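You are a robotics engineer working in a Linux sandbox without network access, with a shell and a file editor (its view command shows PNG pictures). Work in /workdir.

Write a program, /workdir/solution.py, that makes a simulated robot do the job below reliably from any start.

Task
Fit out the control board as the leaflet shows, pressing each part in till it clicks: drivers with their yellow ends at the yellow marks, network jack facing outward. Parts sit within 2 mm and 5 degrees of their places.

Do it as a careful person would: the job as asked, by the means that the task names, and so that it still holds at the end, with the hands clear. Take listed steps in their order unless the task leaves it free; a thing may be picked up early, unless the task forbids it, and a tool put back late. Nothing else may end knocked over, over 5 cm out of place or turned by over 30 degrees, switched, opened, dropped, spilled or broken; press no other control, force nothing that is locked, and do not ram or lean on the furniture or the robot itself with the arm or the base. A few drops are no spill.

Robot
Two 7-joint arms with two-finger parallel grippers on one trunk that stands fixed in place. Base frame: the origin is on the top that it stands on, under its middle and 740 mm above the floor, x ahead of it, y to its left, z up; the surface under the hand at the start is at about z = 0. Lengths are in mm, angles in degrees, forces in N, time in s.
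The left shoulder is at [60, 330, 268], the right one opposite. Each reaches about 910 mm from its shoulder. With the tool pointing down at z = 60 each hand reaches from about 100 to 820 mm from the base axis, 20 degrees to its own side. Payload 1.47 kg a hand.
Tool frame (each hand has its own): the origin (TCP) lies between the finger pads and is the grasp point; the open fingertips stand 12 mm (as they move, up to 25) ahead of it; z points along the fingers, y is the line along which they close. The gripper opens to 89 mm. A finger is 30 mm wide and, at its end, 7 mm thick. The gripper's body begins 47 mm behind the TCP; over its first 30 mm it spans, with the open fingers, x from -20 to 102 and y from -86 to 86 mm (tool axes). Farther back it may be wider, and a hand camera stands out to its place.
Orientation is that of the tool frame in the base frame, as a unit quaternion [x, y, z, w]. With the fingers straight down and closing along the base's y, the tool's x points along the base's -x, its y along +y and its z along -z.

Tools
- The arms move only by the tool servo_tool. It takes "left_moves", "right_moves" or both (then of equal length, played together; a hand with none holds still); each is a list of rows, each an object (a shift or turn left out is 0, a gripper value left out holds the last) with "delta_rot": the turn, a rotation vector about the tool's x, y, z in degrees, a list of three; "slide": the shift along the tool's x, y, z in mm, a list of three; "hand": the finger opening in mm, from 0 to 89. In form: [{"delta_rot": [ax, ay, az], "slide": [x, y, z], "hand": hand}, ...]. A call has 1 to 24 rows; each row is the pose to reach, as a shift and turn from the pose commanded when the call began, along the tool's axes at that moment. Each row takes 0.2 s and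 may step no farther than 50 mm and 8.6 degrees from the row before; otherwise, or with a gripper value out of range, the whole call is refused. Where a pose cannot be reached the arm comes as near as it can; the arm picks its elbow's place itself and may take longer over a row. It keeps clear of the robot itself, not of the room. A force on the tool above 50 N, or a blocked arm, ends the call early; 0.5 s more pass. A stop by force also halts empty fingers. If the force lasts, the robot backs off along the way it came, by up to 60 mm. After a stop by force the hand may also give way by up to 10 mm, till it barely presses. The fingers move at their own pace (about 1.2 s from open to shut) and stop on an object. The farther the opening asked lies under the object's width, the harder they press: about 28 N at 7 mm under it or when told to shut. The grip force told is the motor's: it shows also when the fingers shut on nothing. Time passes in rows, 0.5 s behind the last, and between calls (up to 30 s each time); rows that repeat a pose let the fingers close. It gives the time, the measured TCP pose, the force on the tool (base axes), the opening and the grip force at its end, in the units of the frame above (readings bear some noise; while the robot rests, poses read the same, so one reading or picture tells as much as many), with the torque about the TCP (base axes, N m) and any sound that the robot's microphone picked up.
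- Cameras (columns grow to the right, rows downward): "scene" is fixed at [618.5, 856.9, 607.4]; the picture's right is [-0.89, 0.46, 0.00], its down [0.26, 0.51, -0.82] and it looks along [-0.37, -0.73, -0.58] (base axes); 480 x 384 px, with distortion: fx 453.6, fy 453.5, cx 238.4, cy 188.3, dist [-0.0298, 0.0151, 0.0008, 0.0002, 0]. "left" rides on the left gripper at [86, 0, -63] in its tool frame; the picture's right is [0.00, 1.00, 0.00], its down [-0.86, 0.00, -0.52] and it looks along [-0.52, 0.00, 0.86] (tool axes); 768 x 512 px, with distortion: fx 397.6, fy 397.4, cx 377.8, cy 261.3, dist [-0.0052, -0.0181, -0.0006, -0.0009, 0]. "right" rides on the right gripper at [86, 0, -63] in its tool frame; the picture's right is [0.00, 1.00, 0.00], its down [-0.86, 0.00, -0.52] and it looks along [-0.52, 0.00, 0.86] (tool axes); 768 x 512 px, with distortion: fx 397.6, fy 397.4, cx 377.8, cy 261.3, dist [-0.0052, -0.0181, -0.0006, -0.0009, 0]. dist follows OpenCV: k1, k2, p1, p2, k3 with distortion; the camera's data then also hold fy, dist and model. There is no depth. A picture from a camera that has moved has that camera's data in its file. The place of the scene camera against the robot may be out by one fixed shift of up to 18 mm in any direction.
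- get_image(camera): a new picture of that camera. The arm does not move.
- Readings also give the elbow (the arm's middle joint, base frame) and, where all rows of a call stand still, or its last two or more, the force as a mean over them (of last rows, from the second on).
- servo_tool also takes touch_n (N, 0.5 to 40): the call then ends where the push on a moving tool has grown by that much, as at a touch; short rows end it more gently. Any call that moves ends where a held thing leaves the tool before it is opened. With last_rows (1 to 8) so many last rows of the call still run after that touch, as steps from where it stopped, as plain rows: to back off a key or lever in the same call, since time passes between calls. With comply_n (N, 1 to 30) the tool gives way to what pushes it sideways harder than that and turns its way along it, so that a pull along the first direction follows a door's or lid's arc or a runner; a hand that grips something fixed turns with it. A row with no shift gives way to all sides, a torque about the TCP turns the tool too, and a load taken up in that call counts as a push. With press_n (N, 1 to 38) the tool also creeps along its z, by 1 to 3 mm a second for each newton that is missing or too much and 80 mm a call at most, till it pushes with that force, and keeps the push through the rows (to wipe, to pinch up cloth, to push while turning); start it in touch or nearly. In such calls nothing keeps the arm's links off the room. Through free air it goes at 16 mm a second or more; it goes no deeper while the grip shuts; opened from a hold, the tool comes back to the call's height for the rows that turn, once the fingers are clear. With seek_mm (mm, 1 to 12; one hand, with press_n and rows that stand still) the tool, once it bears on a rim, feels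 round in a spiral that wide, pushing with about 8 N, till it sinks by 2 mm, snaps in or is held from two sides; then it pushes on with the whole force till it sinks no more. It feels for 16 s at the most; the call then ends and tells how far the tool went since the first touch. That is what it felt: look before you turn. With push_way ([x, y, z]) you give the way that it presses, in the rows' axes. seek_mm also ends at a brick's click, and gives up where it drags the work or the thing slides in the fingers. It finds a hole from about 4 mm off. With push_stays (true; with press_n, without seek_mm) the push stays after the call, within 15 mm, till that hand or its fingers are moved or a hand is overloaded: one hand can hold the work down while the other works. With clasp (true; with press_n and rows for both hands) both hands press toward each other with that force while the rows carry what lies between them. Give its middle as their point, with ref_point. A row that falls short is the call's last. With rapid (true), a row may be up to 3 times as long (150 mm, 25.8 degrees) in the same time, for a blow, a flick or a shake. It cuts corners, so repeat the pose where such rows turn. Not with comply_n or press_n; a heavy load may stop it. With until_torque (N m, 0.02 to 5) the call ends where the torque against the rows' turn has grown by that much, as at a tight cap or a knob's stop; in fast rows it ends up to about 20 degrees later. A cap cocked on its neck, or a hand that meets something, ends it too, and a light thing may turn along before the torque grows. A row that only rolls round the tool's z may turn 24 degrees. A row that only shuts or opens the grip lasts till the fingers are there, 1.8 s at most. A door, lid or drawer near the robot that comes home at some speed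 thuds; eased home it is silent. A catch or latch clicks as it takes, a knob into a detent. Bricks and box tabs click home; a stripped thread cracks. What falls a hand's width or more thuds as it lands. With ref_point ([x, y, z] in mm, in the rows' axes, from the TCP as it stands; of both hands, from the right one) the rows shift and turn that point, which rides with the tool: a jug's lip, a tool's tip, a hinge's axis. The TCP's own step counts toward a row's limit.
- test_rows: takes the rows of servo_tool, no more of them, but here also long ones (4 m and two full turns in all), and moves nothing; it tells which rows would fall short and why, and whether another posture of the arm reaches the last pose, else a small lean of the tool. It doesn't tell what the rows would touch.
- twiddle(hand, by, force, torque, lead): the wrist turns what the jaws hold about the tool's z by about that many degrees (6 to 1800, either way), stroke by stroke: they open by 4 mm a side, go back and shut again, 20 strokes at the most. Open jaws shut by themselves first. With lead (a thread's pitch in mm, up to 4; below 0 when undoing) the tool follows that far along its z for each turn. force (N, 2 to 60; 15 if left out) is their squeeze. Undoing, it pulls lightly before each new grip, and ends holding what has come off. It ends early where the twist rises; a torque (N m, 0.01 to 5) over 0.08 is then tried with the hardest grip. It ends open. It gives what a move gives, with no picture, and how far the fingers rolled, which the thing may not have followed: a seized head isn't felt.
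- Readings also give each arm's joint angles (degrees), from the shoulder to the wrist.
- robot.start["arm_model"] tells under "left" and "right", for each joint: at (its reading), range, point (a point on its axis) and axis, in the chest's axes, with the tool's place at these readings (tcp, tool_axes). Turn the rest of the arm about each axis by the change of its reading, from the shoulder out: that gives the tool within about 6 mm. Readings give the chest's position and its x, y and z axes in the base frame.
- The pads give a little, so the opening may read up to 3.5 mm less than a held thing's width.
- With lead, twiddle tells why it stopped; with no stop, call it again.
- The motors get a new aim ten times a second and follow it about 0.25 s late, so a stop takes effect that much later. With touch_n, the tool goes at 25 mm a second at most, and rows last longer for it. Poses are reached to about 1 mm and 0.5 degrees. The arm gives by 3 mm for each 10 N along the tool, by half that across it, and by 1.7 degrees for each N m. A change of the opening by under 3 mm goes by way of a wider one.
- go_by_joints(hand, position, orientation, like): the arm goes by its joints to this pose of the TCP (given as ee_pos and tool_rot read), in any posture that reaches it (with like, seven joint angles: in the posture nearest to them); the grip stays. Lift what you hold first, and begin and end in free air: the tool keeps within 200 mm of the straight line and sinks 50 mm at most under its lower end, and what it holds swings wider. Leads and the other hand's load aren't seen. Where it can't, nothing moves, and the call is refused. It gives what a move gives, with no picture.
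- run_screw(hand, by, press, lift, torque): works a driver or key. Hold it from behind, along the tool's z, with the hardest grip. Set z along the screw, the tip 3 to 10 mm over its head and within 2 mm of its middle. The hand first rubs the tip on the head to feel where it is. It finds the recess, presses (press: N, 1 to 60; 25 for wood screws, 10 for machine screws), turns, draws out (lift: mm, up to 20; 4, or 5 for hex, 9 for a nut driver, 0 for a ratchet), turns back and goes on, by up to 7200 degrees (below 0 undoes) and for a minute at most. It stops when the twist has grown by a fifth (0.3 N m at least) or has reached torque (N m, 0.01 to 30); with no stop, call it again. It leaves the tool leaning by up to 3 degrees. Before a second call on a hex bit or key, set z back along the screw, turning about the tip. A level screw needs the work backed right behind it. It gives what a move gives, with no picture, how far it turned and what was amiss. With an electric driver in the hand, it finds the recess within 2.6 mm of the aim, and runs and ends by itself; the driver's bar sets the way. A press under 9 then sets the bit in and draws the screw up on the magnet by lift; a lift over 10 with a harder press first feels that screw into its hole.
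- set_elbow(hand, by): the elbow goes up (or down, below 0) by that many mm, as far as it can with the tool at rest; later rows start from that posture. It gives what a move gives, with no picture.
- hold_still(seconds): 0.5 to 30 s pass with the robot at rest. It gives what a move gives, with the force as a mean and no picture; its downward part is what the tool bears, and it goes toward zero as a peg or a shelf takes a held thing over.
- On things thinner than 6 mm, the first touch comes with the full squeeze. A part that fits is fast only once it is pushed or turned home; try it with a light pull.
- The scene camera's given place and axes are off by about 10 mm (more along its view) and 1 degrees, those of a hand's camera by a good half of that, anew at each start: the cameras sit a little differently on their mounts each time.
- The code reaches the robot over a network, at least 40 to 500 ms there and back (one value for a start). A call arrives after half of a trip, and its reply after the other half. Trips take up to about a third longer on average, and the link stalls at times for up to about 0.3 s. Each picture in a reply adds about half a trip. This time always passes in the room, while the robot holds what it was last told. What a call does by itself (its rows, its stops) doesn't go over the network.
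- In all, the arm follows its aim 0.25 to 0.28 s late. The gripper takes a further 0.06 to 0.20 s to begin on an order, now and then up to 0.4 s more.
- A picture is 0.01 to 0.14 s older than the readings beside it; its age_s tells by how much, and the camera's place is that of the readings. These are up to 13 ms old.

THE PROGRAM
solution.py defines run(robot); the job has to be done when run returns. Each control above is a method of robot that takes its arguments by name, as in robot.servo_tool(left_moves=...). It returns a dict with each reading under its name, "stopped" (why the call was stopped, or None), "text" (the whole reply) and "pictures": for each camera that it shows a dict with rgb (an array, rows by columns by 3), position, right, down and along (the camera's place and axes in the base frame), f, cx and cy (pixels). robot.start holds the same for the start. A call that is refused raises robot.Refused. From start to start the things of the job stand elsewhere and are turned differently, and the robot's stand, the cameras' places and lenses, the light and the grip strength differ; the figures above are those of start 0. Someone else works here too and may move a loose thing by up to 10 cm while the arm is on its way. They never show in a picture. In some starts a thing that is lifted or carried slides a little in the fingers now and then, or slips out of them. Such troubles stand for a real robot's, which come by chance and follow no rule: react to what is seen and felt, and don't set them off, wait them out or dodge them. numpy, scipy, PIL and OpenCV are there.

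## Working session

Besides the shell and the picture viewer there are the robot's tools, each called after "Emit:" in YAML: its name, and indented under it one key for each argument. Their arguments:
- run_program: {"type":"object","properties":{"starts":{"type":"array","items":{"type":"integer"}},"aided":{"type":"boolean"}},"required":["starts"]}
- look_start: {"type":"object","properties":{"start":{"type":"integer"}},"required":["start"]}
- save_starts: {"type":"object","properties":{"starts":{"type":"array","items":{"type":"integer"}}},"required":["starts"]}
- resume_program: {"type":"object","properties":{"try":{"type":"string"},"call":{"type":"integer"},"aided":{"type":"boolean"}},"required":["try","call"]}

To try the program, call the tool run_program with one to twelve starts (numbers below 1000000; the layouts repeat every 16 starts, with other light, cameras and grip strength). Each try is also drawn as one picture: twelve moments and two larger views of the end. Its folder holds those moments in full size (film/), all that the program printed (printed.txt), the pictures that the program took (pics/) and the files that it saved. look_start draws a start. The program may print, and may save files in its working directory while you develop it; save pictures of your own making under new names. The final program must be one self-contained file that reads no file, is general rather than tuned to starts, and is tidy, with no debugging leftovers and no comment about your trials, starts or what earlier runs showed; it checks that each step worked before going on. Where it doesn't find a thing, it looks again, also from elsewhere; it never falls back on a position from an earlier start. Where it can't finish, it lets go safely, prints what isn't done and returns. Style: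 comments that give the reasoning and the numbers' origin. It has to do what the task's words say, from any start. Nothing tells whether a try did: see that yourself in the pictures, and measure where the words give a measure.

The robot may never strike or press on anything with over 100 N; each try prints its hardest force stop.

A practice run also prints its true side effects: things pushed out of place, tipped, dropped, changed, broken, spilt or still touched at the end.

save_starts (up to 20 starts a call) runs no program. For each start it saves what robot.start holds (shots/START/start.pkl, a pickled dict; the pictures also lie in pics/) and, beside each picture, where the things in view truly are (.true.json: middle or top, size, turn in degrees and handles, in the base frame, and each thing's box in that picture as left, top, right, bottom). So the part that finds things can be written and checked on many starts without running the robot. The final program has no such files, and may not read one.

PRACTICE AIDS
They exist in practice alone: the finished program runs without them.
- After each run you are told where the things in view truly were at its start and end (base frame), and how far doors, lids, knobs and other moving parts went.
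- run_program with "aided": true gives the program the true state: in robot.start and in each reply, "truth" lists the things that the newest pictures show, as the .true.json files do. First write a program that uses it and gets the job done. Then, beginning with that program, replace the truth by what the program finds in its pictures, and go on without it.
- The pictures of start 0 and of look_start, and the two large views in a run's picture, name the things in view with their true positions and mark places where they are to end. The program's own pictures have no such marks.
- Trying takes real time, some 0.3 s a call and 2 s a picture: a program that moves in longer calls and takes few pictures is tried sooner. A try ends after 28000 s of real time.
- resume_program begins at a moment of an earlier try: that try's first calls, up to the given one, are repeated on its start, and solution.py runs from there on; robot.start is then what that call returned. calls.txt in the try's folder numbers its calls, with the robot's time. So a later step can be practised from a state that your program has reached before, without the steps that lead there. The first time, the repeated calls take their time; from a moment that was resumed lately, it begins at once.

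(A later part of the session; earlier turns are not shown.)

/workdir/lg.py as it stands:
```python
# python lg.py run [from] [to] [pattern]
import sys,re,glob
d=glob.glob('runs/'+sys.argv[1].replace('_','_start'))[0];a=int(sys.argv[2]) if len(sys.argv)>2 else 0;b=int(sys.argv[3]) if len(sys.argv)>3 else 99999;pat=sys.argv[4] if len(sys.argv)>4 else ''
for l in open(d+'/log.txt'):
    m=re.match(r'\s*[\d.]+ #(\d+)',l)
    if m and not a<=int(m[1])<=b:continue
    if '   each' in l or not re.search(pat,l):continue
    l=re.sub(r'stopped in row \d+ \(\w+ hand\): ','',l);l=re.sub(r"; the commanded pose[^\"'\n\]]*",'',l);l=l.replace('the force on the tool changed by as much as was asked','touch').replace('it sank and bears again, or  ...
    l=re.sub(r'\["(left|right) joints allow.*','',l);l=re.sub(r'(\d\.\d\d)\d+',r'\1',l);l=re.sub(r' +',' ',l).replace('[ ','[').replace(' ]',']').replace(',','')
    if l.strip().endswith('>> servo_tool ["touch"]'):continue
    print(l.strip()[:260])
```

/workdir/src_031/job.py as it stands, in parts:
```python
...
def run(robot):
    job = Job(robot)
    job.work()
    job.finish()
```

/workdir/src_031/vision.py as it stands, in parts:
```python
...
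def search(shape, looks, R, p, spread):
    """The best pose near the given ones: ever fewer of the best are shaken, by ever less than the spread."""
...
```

Emit:
run_program:
  starts: [48,49,50,51,52,53,54,55,56,57]
  aided: true

```text
start 48: the program ran to its end; ended at 1616 s after 890 calls; force stops 0; side effects: none; picture: runs/031_start48/film.png
truly, at the start (base frame, mm): blue motor driver middle [485.0, 362.0, 11.0], turned -51.0 degrees; blue motor driver middle [264.0, 372.0, 11.0], turned -111.0 degrees; blue motor driver middle [612.0, 310.0, 11.0], turned -2.0 degrees; red motor driver middle [453.0, 208.0, 11.0], turned 85.0 degrees; network module middle [405.0, 165.0, 12.0], turned 40.0 degrees; red fuse middle [218.0, 269.0, 2.0], turned -104.0 degrees; blue fuse middle [274.0, 286.0, 2.0], turned 57.0 degrees; fuse cover middle [466.0, 129.0, 13.0], turned 66.0 degrees; terminal block middle [72.0, 107.0, 11.0], turned -111.0 degrees; terminal block middle [323.0, 33.0, 11.0], turned 110.0 degrees; control board leaflet middle [564.0, 23.0, 133.0], turned -134.0 degrees; fuse rack middle [194.0, 88.0, 7.0], turned -135.0 degrees
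truly, at the end (base frame, mm): blue motor driver middle [390.0, 221.0, 29.0], turned -135.0 degrees; blue motor driver middle [411.0, 243.0, 29.0], turned -135.0 degrees; blue motor driver middle [368.0, 200.0, 29.0], turned -135.0 degrees; red motor driver middle [347.0, 179.0, 29.0], turned -135.0 degrees; network module middle [341.0, 243.0, 29.0], turned -135.0 degrees; red fuse middle [382.0, 287.0, 28.0], turned -135.0 degrees; blue fuse middle [368.0, 273.0, 28.0], turned 44.0 degrees; fuse cover middle [375.0, 280.0, 29.0], turned 45.0 degrees; terminal block middle [133.0, 347.0, 7.0], turned -122.0 degrees; terminal block middle [305.0, 219.0, 28.0], turned -135.0 degrees
Not fitted: terminal block (the right hand did not arrive: it fell short)

start 49: the program ran to its end; ended at 795 s after 487 calls; force stops 0; side effects: none; picture: runs/031_start49/film.png
truly, at the start (base frame, mm): blue motor driver middle [452.0, 512.0, 11.0], turned 69.0 degrees; blue motor driver middle [414.0, 321.0, 11.0], turned 98.0 degrees; blue motor driver middle [578.0, 197.0, 11.0], turned -42.0 degrees; red motor driver middle [506.0, 330.0, 11.0], turned -149.0 degrees; network module middle [454.0, 113.0, 12.0], turned 101.0 degrees; red fuse middle [402.0, 60.0, 2.0], turned 98.0 degrees; blue fuse middle [407.0, 151.0, 2.0], turned -60.0 degrees; fuse cover middle [293.0, -48.0, 13.0], turned -28.0 degrees; terminal block middle [221.0, 350.0, 11.0], turned -6.0 degrees; terminal block middle [528.0, 217.0, 11.0], turned -162.0 degrees; control board leaflet middle [572.0, 1.0, 133.0], turned -135.0 degrees; fuse rack middle [194.0, 88.0, 7.0], turned -135.0 degrees
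truly, at the end (base frame, mm): blue motor driver middle [58.0, 378.0, 8.0], turned -43.0 degrees; blue motor driver middle [390.0, 221.0, 29.0], turned -135.0 degrees; blue motor driver middle [411.0, 243.0, 29.0], turned -135.0 degrees; red motor driver middle [506.0, 330.0, 11.0], turned -149.0 degrees; network module middle [454.0, 113.0, 12.0], turned 101.0 degrees; red fuse middle [402.0, 60.0, 2.0], turned 98.0 degrees; blue fuse middle [407.0, 151.0, 2.0], turned -60.0 degrees; fuse cover middle [293.0, -48.0, 13.0], turned -28.0 degrees; terminal block middle [221.0, 350.0, 11.0], turned -6.0 degrees; terminal block middle [528.0, 217.0, 11.0], turned -162.0 degrees
Not fitted: blue driver, red driver, network module, blue fuse, red fuse, fuse cover, terminal block, terminal block (no blue driver is to be found)

start 50: the program ran to its end; ended at 1305 s after 790 calls; force stops 0; side effects: none; picture: runs/031_start50/film.png
truly, at the start (base frame, mm): blue motor driver middle [279.0, 417.0, 11.0], turned 14.0 degrees; blue motor driver middle [269.0, 306.0, 11.0], turned 53.0 degrees; blue motor driver middle [558.0, 325.0, 11.0], turned -3.0 degrees; red motor driver middle [571.0, 269.0, 11.0], turned -169.0 degrees; network module middle [502.0, 390.0, 12.0], turned -35.0 degrees; red fuse middle [559.0, 206.0, 2.0], turned 173.0 degrees; blue fuse middle [423.0, 48.0, 2.0], turned -30.0 degrees; fuse cover middle [154.0, 239.0, 13.0], turned -47.0 degrees; terminal block middle [465.0, 151.0, 11.0], turned -20.0 degrees; terminal block middle [321.0, -4.0, 11.0], turned -155.0 degrees; control board leaflet middle [572.0, 1.0, 133.0], turned -135.0 degrees; fuse rack middle [194.0, 88.0, 7.0], turned -135.0 degrees
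truly, at the end (base frame, mm): blue motor driver middle [411.0, 243.0, 29.0], turned -135.0 degrees; blue motor driver middle [390.0, 221.0, 29.0], turned -135.0 degrees; blue motor driver middle [368.0, 200.0, 29.0], turned -135.0 degrees; red motor driver middle [347.0, 179.0, 29.0], turned -135.0 degrees; network module middle [341.0, 243.0, 29.0], turned -135.0 degrees; red fuse middle [382.0, 287.0, 29.0], turned 45.0 degrees; blue fuse middle [368.0, 273.0, 28.0], turned -135.0 degrees; fuse cover middle [375.0, 280.0, 29.0], turned 45.0 degrees; terminal block middle [284.0, 198.0, 28.0], turned -135.0 degrees; terminal block middle [305.0, 219.0, 28.0], turned -135.0 degrees

start 51: the program ran to its end; ended at 1385 s after 792 calls; force stops 0; side effects: none; picture: runs/031_start51/film.png
truly, at the start (base frame, mm): blue motor driver middle [454.0, 416.0, 11.0], turned -4.0 degrees; blue motor driver middle [502.0, 340.0, 11.0], turned 78.0 degrees; blue motor driver middle [485.0, 290.0, 11.0], turned -162.0 degrees; red motor driver middle [561.0, 287.0, 11.0], turned -13.0 degrees; network module middle [366.0, 547.0, 12.0], turned 71.0 degrees; blue fuse middle [390.0, 11.0, 2.0], turned -12.0 degrees; fuse cover middle [434.0, 92.0, 13.0], turned -67.0 degrees; terminal block middle [238.0, 268.0, 11.0], turned -99.0 degrees; terminal block middle [385.0, 117.0, 11.0], turned -35.0 degrees; control board leaflet middle [561.0, -27.0, 133.0], turned -135.0 degrees; fuse rack middle [194.0, 88.0, 7.0], turned -135.0 degrees
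truly, at the end (base frame, mm): blue motor driver middle [390.0, 221.0, 29.0], turned -135.0 degrees; blue motor driver middle [368.0, 200.0, 29.0], turned -136.0 degrees; blue motor driver middle [411.0, 243.0, 29.0], turned -135.0 degrees; red motor driver middle [347.0, 179.0, 29.0], turned -135.0 degrees; network module middle [341.0, 243.0, 29.0], turned -135.0 degrees; red fuse middle [382.0, 287.0, 28.0], turned 45.0 degrees; blue fuse middle [368.0, 273.0, 28.0], turned 45.0 degrees; fuse cover middle [375.0, 280.0, 29.0], turned -135.0 degrees; terminal block middle [305.0, 219.0, 28.0], turned -135.0 degrees; terminal block middle [284.0, 198.0, 28.0], turned -135.0 degrees; control board leaflet middle [561.0, -27.0, 133.0], turned -135.0 degrees

start 52: the program ran to its end; ended at 1382 s after 812 calls; force stops 0; side effects: none; picture: runs/031_start52/film.png
truly, at the start (base frame, mm): blue motor driver middle [572.0, 487.0, 11.0], turned 150.0 degrees; blue motor driver middle [327.0, 434.0, 11.0], turned 174.0 degrees; blue motor driver middle [584.0, 366.0, 11.0], turned 38.0 degrees; red motor driver middle [293.0, 371.0, 11.0], turned -127.0 degrees; network module middle [392.0, 147.0, 12.0], turned 16.0 degrees; blue fuse middle [90.0, 60.0, 2.0], turned -64.0 degrees; fuse cover middle [510.0, 259.0, 13.0], turned 81.0 degrees; terminal block middle [278.0, 128.0, 8.0], turned 46.0 degrees; terminal block middle [359.0, 90.0, 11.0], turned 104.0 degrees; control board leaflet middle [554.0, -2.0, 133.0], turned -134.0 degrees; fuse rack middle [240.0, 76.0, 7.0], turned -128.0 degrees
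truly, at the end (base frame, mm): blue motor driver middle [368.0, 200.0, 29.0], turned -135.0 degrees; blue motor driver middle [390.0, 221.0, 29.0], turned -135.0 degrees; blue motor driver middle [411.0, 243.0, 29.0], turned -135.0 degrees; red motor driver middle [347.0, 179.0, 29.0], turned -135.0 degrees; network module middle [341.0, 243.0, 30.0], turned -135.0 degrees; red fuse middle [382.0, 287.0, 28.0], turned 45.0 degrees; blue fuse middle [368.0, 273.0, 28.0], turned 45.0 degrees; fuse cover middle [375.0, 280.0, 29.0], turned 45.0 degrees; terminal block middle [284.0, 198.0, 28.0], turned -135.0 degrees; terminal block middle [305.0, 219.0, 28.0], turned -135.0 degrees; control board leaflet middle [554.0, -2.0, 133.0], turned -134.0 degrees

start 53: the program ran to its end; ended at 1206 s after 709 calls; force stops 0; side effects: none; picture: runs/031_start53/film.png
truly, at the start (base frame, mm): blue motor driver middle [384.0, 237.0, 11.0], turned -131.0 degrees; blue motor driver middle [275.0, 293.0, 11.0], turned -78.0 degrees; blue motor driver middle [509.0, 241.0, 11.0], turned 113.0 degrees; red motor driver middle [470.0, 176.0, 11.0], turned 158.0 degrees; network module middle [381.0, 97.0, 12.0], turned 16.0 degrees; red fuse middle [277.0, 209.0, 18.0], turned -68.0 degrees; blue fuse middle [218.0, 141.0, 18.0], turned -117.0 degrees; fuse cover middle [351.0, 5.0, 13.0], turned -55.0 degrees; terminal block middle [276.0, 0.0, 11.0], turned 154.0 degrees; terminal block middle [337.0, 105.0, 7.0], turned -51.0 degrees; control board leaflet middle [506.0, -64.0, 133.0], turned -135.0 degrees; fuse rack middle [124.0, 18.0, 7.0], turned -135.0 degrees
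truly, at the end (base frame, mm): blue motor driver middle [319.0, 151.0, 29.0], turned -135.0 degrees; blue motor driver middle [298.0, 129.0, 29.0], turned -136.0 degrees; blue motor driver middle [340.0, 172.0, 29.0], turned -135.0 degrees; red motor driver middle [276.0, 108.0, 29.0], turned -135.0 degrees; network module middle [270.0, 173.0, 29.0], turned -135.0 degrees; red fuse middle [311.0, 217.0, 28.0], turned 45.0 degrees; blue fuse middle [297.0, 202.0, 28.0], turned -135.0 degrees; fuse cover middle [304.0, 209.0, 29.0], turned -135.0 degrees; terminal block middle [312.0, 176.0, 26.0], turned -178.0 degrees; terminal block middle [235.0, 148.0, 28.0], turned -135.0 degrees; control board leaflet middle [506.0, -64.0, 133.0], turned -135.0 degrees
Not fitted: terminal block (the terminal block cannot be taken hold of)

start 54: the program ran to its end; ended at 381 s after 193 calls; force stops 0; side effects: none; picture: runs/031_start54/film.png
truly, at the start (base frame, mm): blue motor driver middle [522.0, 299.0, 11.0], turned 112.0 degrees; blue motor driver middle [521.0, 153.0, 11.0], turned -120.0 degrees; blue motor driver middle [554.0, 221.0, 11.0], turned 51.0 degrees; red motor driver middle [474.0, 204.0, 11.0], turned -90.0 degrees; network module middle [297.0, 73.0, 12.0], turned 51.0 degrees; red fuse middle [331.0, 320.0, 2.0], turned 163.0 degrees; blue fuse middle [363.0, 298.0, 18.0], turned -47.0 degrees; fuse cover middle [396.0, 104.0, 13.0], turned -118.0 degrees; terminal block middle [259.0, 322.0, 11.0], turned -16.0 degrees; terminal block middle [246.0, 270.0, 11.0], turned 84.0 degrees; control board leaflet middle [583.0, -2.0, 133.0], turned -136.0 degrees
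truly, at the end (base frame, mm): blue motor driver middle [390.0, 221.0, 29.0], turned -135.0 degrees; blue motor driver middle [368.0, 200.0, 29.0], turned -135.0 degrees; blue motor driver middle [411.0, 243.0, 29.0], turned -135.0 degrees; red motor driver middle [268.0, 124.0, 11.0], turned 29.0 degrees; network module middle [297.0, 73.0, 12.0], turned 51.0 degrees; red fuse middle [331.0, 320.0, 2.0], turned 163.0 degrees; blue fuse middle [363.0, 298.0, 18.0], turned -47.0 degrees; fuse cover middle [396.0, 104.0, 13.0], turned -118.0 degrees; terminal block middle [259.0, 322.0, 11.0], turned -16.0 degrees; terminal block middle [246.0, 270.0, 11.0], turned 84.0 degrees
Not fitted: red driver, network module, blue fuse, red fuse, fuse cover, terminal block, terminal block (the red driver cannot be taken hold of)

start 55: the program ran to its end; ended at 1957 s after 1821 calls; force stops 0; side effects: none; picture: runs/031_start55/film.png
truly, at the start (base frame, mm): blue motor driver middle [420.0, 440.0, 11.0], turned 69.0 degrees; blue motor driver middle [304.0, 319.0, 11.0], turned -146.0 degrees; blue motor driver middle [482.0, 314.0, 11.0], turned -100.0 degrees; red motor driver middle [452.0, 275.0, 11.0], turned -129.0 degrees; network module middle [245.0, 405.0, 12.0], turned 13.0 degrees; red fuse middle [287.0, 147.0, 18.0], turned -17.0 degrees; blue fuse middle [370.0, 181.0, 18.0], turned -114.0 degrees; fuse cover middle [188.0, -103.0, 13.0], turned 129.0 degrees; terminal block middle [241.0, 1.0, 11.0], turned -5.0 degrees; terminal block middle [122.0, 166.0, 11.0], turned -135.0 degrees; control board leaflet middle [520.0, -37.0, 133.0], turned -138.0 degrees; fuse rack middle [124.0, 18.0, 7.0], turned -135.0 degrees
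truly, at the end (base frame, mm): blue motor driver middle [319.0, 151.0, 29.0], turned -135.0 degrees; blue motor driver middle [298.0, 129.0, 29.0], turned -135.0 degrees; blue motor driver middle [340.0, 172.0, 29.0], turned -135.0 degrees; red motor driver middle [276.0, 108.0, 29.0], turned -135.0 degrees; network module middle [270.0, 173.0, 30.0], turned -135.0 degrees; red fuse middle [311.0, 216.0, 28.0], turned -135.0 degrees; blue fuse middle [297.0, 202.0, 28.0], turned -135.0 degrees; fuse cover middle [112.0, 160.0, 13.0], turned 22.0 degrees; terminal block middle [241.0, 1.0, 11.0], turned -5.0 degrees; terminal block middle [97.0, 190.0, 7.0], turned -138.0 degrees; control board leaflet middle [520.0, -37.0, 133.0], turned -138.0 degrees
Not fitted: fuse cover, terminal block, terminal block (no fuse cover is to be found)

start 56: the program ran to its end; ended at 1067 s after 652 calls; force stops 0; side effects: none; picture: runs/031_start56/film.png
truly, at the start (base frame, mm): blue motor driver middle [453.0, 488.0, 11.0], turned -58.0 degrees; blue motor driver middle [354.0, 363.0, 11.0], turned -99.0 degrees; blue motor driver middle [683.0, 360.0, 11.0], turned -7.0 degrees; red motor driver middle [579.0, 259.0, 11.0], turned 51.0 degrees; network module middle [479.0, 239.0, 12.0], turned -66.0 degrees; red fuse middle [472.0, 340.0, 2.0], turned -120.0 degrees; blue fuse middle [257.0, 17.0, 2.0], turned -27.0 degrees; fuse cover middle [209.0, 190.0, 13.0], turned -59.0 degrees; terminal block middle [321.0, 315.0, 11.0], turned 177.0 degrees; terminal block middle [338.0, 14.0, 11.0], turned -31.0 degrees; control board leaflet middle [565.0, 4.0, 133.0], turned -134.0 degrees; fuse rack middle [194.0, 88.0, 7.0], turned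 -135.0 degrees
truly, at the end (base frame, mm): blue motor driver middle [368.0, 200.0, 29.0], turned -135.0 degrees; blue motor driver middle [411.0, 243.0, 29.0], turned -135.0 degrees; blue motor driver middle [390.0, 221.0, 29.0], turned -135.0 degrees; red motor driver middle [347.0, 179.0, 29.0], turned -135.0 degrees; network module middle [341.0, 243.0, 29.0], turned -135.0 degrees; red fuse middle [382.0, 287.0, 29.0], turned -135.0 degrees; blue fuse middle [367.0, 273.0, 28.0], turned -135.0 degrees; fuse cover middle [375.0, 280.0, 29.0], turned -135.0 degrees; terminal block middle [305.0, 219.0, 28.0], turned -135.0 degrees; terminal block middle [284.0, 198.0, 28.0], turned -135.0 degrees

start 57: the program ran to its end; ended at 1665 s after 846 calls; force stops 0; side effects: none; picture: runs/031_start57/film.png
truly, at the start (base frame, mm): blue motor driver middle [442.0, 426.0, 11.0], turned -10.0 degrees; blue motor driver middle [514.0, 322.0, 11.0], turned -42.0 degrees; blue motor driver middle [341.0, 401.0, 11.0], turned -39.0 degrees; red motor driver middle [422.0, 377.0, 11.0], turned 86.0 degrees; network module middle [385.0, 436.0, 12.0], turned -63.0 degrees; red fuse middle [451.0, 129.0, 2.0], turned 9.0 degrees; blue fuse middle [415.0, 210.0, 18.0], turned -172.0 degrees; fuse cover middle [398.0, 96.0, 13.0], turned 48.0 degrees; terminal block middle [76.0, -2.0, 11.0], turned -30.0 degrees; terminal block middle [203.0, 269.0, 11.0], turned -21.0 degrees; control board leaflet middle [585.0, 21.0, 133.0], turned -136.0 degrees; fuse rack middle [194.0, 88.0, 7.0], turned -135.0 degrees
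truly, at the end (base frame, mm): blue motor driver middle [411.0, 243.0, 29.0], turned -135.0 degrees; blue motor driver middle [390.0, 221.0, 29.0], turned -135.0 degrees; blue motor driver middle [368.0, 200.0, 29.0], turned -134.0 degrees; red motor driver middle [347.0, 179.0, 29.0], turned -135.0 degrees; network module middle [-76.0, 252.0, 12.0], turned 86.0 degrees; red fuse middle [451.0, 129.0, 2.0], turned 9.0 degrees; blue fuse middle [415.0, 210.0, 18.0], turned -172.0 degrees; fuse cover middle [410.0, 88.0, 13.0], turned 75.0 degrees; terminal block middle [76.0, -2.0, 11.0], turned -30.0 degrees; terminal block middle [203.0, 269.0, 11.0], turned -21.0 degrees
Not fitted: network module, blue fuse, red fuse, fuse cover, terminal block, terminal block (no network module is to be found)
```

```bash
cd /workdir; cat > lg2.py <<'E'
# short story of a run: python lg2.py RUN_START [from] [to]
import sys,subprocess,re
a=sys.argv[1:]+['0','99999'][len(sys.argv)-2:]
last=None;n=0
for l in subprocess.run(['python','lg.py',*a],capture_output=True,text=True).stdout.split('\n'):
    if re.search(r'refit|entry|pressed|in hand|confirm|=====|survey|closed|refused|calibr|fixture|board \[|hints| slid ',l) or not l:continue
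    l=re.sub(r'^[\d.]+ ','',l);l=re.sub(r' (lev|sp)[\d.]+| tcp\[[^\]]*\]| q\[[^\]]*\]','',l).replace("'",'').replace('. ',' ').replace('.]',']')
    if 'snap' in l:l=l.split()[0]+' snap'
    l=re.sub(r'identify \[[^\]]*\] (.*?) \[[^\]]*\] \[[^\]]*\]',r'id \1',l).replace(' motor','').replace('score ','').replace(' area ','/').replace('support ','')
    k=l.split(' ',1)[-1]
    if 'TRUE' in l:print(' ->',k[5:],end='');continue
    if k==last or k.endswith('None') and k==prev:continue
    prev=last if last else None;last=k;print('\n'+l[:150],end='')
print()
E
python lg2.py 031_49 60 | tail -42; python lg2.py 031_54 120 | tail -12
```

```text
#71 snap
#78 id blue driver 765/688 0.60 -> found blue driver [452.0 512.0 11.0] off 0.3 tilt 0/0 yaw 69/69
#78 plan blue driver (3.2 l c0.8 w14.0 a131 b10.3 tilt0  l c2.4 w14.0 a131 b10.3 tilt0 )
#86 STRESS drop blue driver [3.16 -47.38 68.29]
#87 TROUBLE the blue driver slipped out
#91 nothing at [318.22 250.55 24.6]
#95 id network module 1298/1180 0.52 -> found network module [454.0 113.0 12.0] off 0.6 tilt 0/0 yaw 101/100
#99 id blue fuse 520/597 0.80 -> found blue fuse [407.0 151.0 2.0] off 0.3 tilt 88/88 yaw -60/120
#146 TROUBLE no blue driver is to be found
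#386 nothing at [502.48 316.17 9.02]
#394 TROUBLE no blue driver is to be found
#487 END cpu 100 mem 242
#140 plan blue driver (4.0 l c1.0 w14.1 a39 b6.0 tilt0  l c3.0 w14.1 a39 b6.0 tilt0 )
#162 snap
#169 id red driver 783/733 0.84 -> found red driver [474.0 204.0 11.0] off 0.6 tilt 0/0 yaw -90/-90
#173 id blue fuse 263/447 0.38 -> REJECTED red driver [474.0 204.0 11.0] off 47.2 tilt 0/0 yaw -90/0
#173 plan red driver (3.8 l c1.1 w14.0 a170 b10.5 tilt0  l c2.8 w14.0 a170 b10.5 tilt0 )
#183 STRESS drop red driver [5.87 -10.71 49.01]
#184 TROUBLE the red driver slipped out
#190 id red driver 55/69 0.88 -> found blue driver [368.0 200.0 29.0] off 50.8 tilt 0/171 yaw -135/135
#192 nothing at [342.37 222.74 24.6]
#192 plan red driver None
#192 TROUBLE the red driver cannot be taken hold of
#193 END cpu 58 mem 246
```

```bash
cd /workdir; python lg2.py 031_48 640 | tail -40; python lg2.py 031_53 640 | tail -12;  python lg2.py 031_57 200 | head -50
```

```text
#869 shift terminal block r c5.5 w15.8 a74 b6.1 tilt35 r c1.6 w15.8 a74 b6.1 tilt35
#871 >> servo_tool ["right hand out of reach approached as far as the arm can: row 1 (row 1: the arm would meet the robots body; short by 6.0 mm and 1
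#871 TROUBLE the right hand did not arrive: it fell short
#871 plan terminal block (11.8 r c7.3 w15.8 a14 b2.3 tilt25  l c1.9 w12.8 a104 b6.2 tilt0 )
#871 shift terminal block r c5.5 w15.8 a74 b6.1 tilt35 r c1.6 w15.8 a74 b6.1 tilt35
#873 >> servo_tool ["right hand out of reach approached as far as the arm can: row 1 (row 1: the arm would meet the robots body; short by 6.0 mm and 1
#873 TROUBLE the right hand did not arrive: it fell short
#873 plan terminal block (11.8 r c7.3 w15.8 a14 b2.3 tilt25  l c1.9 w12.8 a104 b6.2 tilt0 )
#873 shift terminal block r c5.5 w15.8 a74 b6.1 tilt35 r c1.6 w15.8 a74 b6.1 tilt35
#875 >> servo_tool ["right hand out of reach approached as far as the arm can: row 1 (row 1: the arm would meet the robots body; short by 6.0 mm and 1
#875 TROUBLE the right hand did not arrive: it fell short
#875 plan terminal block (11.8 r c7.3 w15.8 a14 b2.3 tilt25  l c1.9 w12.8 a104 b6.2 tilt0 )
#875 shift terminal block r c5.5 w15.8 a74 b6.1 tilt35 r c1.6 w15.8 a74 b6.1 tilt35
#877 >> servo_tool ["right hand out of reach approached as far as the arm can: row 1 (row 1: the arm would meet the robots body; short by 6.0 mm and 1
#877 TROUBLE the right hand did not arrive: it fell short
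#877 plan terminal block (11.8 r c7.3 w15.8 a14 b2.3 tilt25  l c1.9 w12.8 a104 b6.2 tilt0 )
#877 shift terminal block r c5.5 w15.8 a74 b6.1 tilt35 r c1.6 w15.8 a74 b6.1 tilt35
#879 >> servo_tool ["right hand out of reach approached as far as the arm can: row 1 (row 1: the arm would meet the robots body; short by 5.0 mm and 1
#879 TROUBLE the right hand did not arrive: it fell short
#879 plan terminal block (11.8 r c7.3 w15.8 a14 b2.3 tilt25  l c1.9 w12.8 a104 b6.2 tilt0 )
#879 shift terminal block r c5.5 w15.8 a74 b6.1 tilt35 r c1.6 w15.8 a74 b6.1 tilt35
#881 >> servo_tool ["right hand out of reach approached as far as the arm can: row 1 (row 1: the arm would meet the robots body; short by 5.0 mm and 1
#881 TROUBLE the right hand did not arrive: it fell short
#881 plan terminal block (11.8 r c7.3 w15.8 a14 b2.3 tilt25  l c1.9 w12.8 a104 b6.2 tilt0 )
#881 shift terminal block r c5.5 w15.8 a74 b6.1 tilt35 r c1.6 w15.8 a74 b6.1 tilt35
#883 >> servo_tool ["right hand out of reach approached as far as the arm can: row 1 (row 1: the arm would meet the robots body; short by 6.0 mm and 1
#883 TROUBLE the right hand did not arrive: it fell short
#883 plan terminal block (11.8 r c7.3 w15.8 a14 b2.3 tilt25  l c1.9 w12.8 a104 b6.2 tilt0 )
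#883 shift terminal block r c5.5 w15.8 a74 b6.1 tilt35 r c1.6 w15.8 a74 b6.1 tilt35
#885 >> servo_tool ["right hand out of reach approached as far as the arm can: row 1 (row 1: the arm would meet the robots body; short by 6.0 mm and 1
#885 TROUBLE the right hand did not arrive: it fell short
#885 plan terminal block (11.8 r c7.3 w15.8 a14 b2.3 tilt25  l c1.9 w12.8 a104 b6.2 tilt0 )
#885 shift terminal block r c5.5 w15.8 a74 b6.1 tilt35 r c1.6 w15.8 a74 b6.1 tilt35
#887 >> servo_tool ["right hand out of reach approached as far as the arm can: row 1 (row 1: the arm would meet the robots body; short by 6.0 mm and 1
#887 TROUBLE the right hand did not arrive: it fell short
#887 plan terminal block (11.8 r c7.3 w15.8 a14 b2.3 tilt25  l c1.9 w12.8 a104 b6.2 tilt0 )
#887 shift terminal block r c5.5 w15.8 a74 b6.1 tilt35 r c1.6 w15.8 a74 b6.1 tilt35
#889 >> servo_tool ["right hand out of reach approached as far as the arm can: row 1 (row 1: the arm would meet the robots body; short by 5.0 mm and 1
#889 TROUBLE the right hand did not arrive: it fell short
#890 END cpu 235 mem 233
#661 TROUBLE the terminal block slipped out
#667 id terminal block 558/586 0.83 -> found terminal block [236.0 101.0 28.0] off 1.0 tilt 0/0 yaw -166/-166
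#667 plan terminal block (2.1 l c0.7 w12.8 a168 b10.3 tilt0  l c1.4 w12.8 a168 b10.3 tilt0 )
#685 snap
#692 id terminal block 571/643 0.68 -> found terminal block [276.0 0.0 11.0] off 0.7 tilt 0/0 yaw 154/156
#692 plan terminal block (2.0 l c0.7 w12.8 a168 b10.3 tilt0  l c1.3 w12.8 a168 b10.3 tilt0 )
#700 STRESS drop terminal block [-53.65 -17.22 54.71]
#701 TROUBLE the terminal block slipped out
#707 id terminal block 487/703 0.79 -> found terminal block [312.0 176.0 26.0] off 0.8 tilt 63/64 yaw -178/-178
#707 plan terminal block None
#707 TROUBLE the terminal block cannot be taken hold of
#709 END cpu 160 mem 236

#202 plan red driver (3.4 l c0.8 w14.0 a131 b10.2 tilt0  l c2.4 w14.0 a131 b10.2 tilt0 )
#213 STRESS drop red driver [-75.77 -2.34 62.38]
#214 TROUBLE the red driver slipped out
#218 nothing at [405.4 274.13 24.6]
#222 id red fuse 647/574 0.84 -> found red fuse [451.0 129.0 2.0] off 0.5 tilt 88/88 yaw 9/8
#226 id red driver 759/695 0.56 -> found red driver [431.0 323.0 8.0] off 0.8 tilt 93/93 yaw -49/-49
#226 plan red driver (8.7 l c3.5 w20.4 a38 b5.8 tilt7  r c3.1 w14.0 a68 b7.1 tilt0 )
#265 snap
#268 plan network module (2.2 l c0.8 w15.7 a200 b12.3 tilt0  l c1.2 w15.7 a200 b12.3 tilt0 )
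#277 STRESS drop network module [112.55 22.89 51.64]
#278 TROUBLE the network module slipped out
#282 nothing at [289.73 123.63 9]
#290 id network module 935/1028 0.65 -> found network module [273.0 -26.0 11.0] off 0.4 tilt 107/107 yaw -53/-52
#290 plan network module (5.4 r c1.6 w26.0 a20 b5.6 tilt0  l c1.4 w15.7 a136 b8.2 tilt0 )
#320 >> go_by_joints [heard: thud stopped (left hand): the held thing left the tool]
#320 TROUBLE the left hand did not arrive: stopped (left hand): the held thing left the tool
#324 nothing at [240.39 267.15 9]
#374 nothing at [-20.41 314.15 13.47]
#380 TROUBLE no network module is to be found
#441 nothing at [-20.5 309.48 13.98]
#446 TROUBLE no network module is to be found
#538 id network module 266/1009 0.35 -> REJECTED network module [-76.0 252.0 12.0] off 85.3 tilt 180/0 yaw 86/0
#551 TROUBLE no network module is to be found
#607 nothing at [-22.75 311.27 14.94]
#616 TROUBLE no network module is to be found
#696 nothing at [-20.46 314.3 13.53]
#795 TROUBLE no network module is to be found
#807 nothing at [404.24 -113.4 9.34]
#830 nothing at [-20.35 313.76 13.81]
#844 TROUBLE no network module is to be found
#846 END cpu 180 mem 232
```

```bash
cd /workdir && ls && wc -l src/*.py
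```

```text
__pycache__
an1.py
avg.py
avg2.py
ba.py
ba2.py
base.py
build.py
cal.py
cal14.pkl
cal14.py
cal14b.pkl
cal14b.py
calls.py
cam.py
cmp.py
col.npy
col.py
col2.py
collect.py
colplot.py
crops.py
d2.py
d3.py
d50.py
d57.py
data.py
dbg.py
dev.py
ev.py
ex.py
ex3.py
fitboard.py
fitparts.py
fp2.py
geo.py
grab.py
h.pkl
idv.py
lab.pkl
lab.py
lay.py
lg.py
lg2.py
mc.py
mont.py
o1.py
o1.txt
o2.txt
old_motion.py
pic.py
pics
rect.py
replay.py
resume.py
runs
shots
show.py
solution.py
src
src_025
src_026
src_027
src_031
start0
state.py
sub.py
t1.py
t2.py
t3.py
t4.py
t5.py
tb.py
th.py
th2.py
th3.py
th4.py
th5.py
tp.py
ts.py
tv.py
v
x1.py
x2.py
    80 src/edges.py
   217 src/g.py
   491 src/job.py
   144 src/models.py
   344 src/motion.py
   359 src/plan.py
   314 src/scene.py
   310 src/vision.py
  2259 total
```

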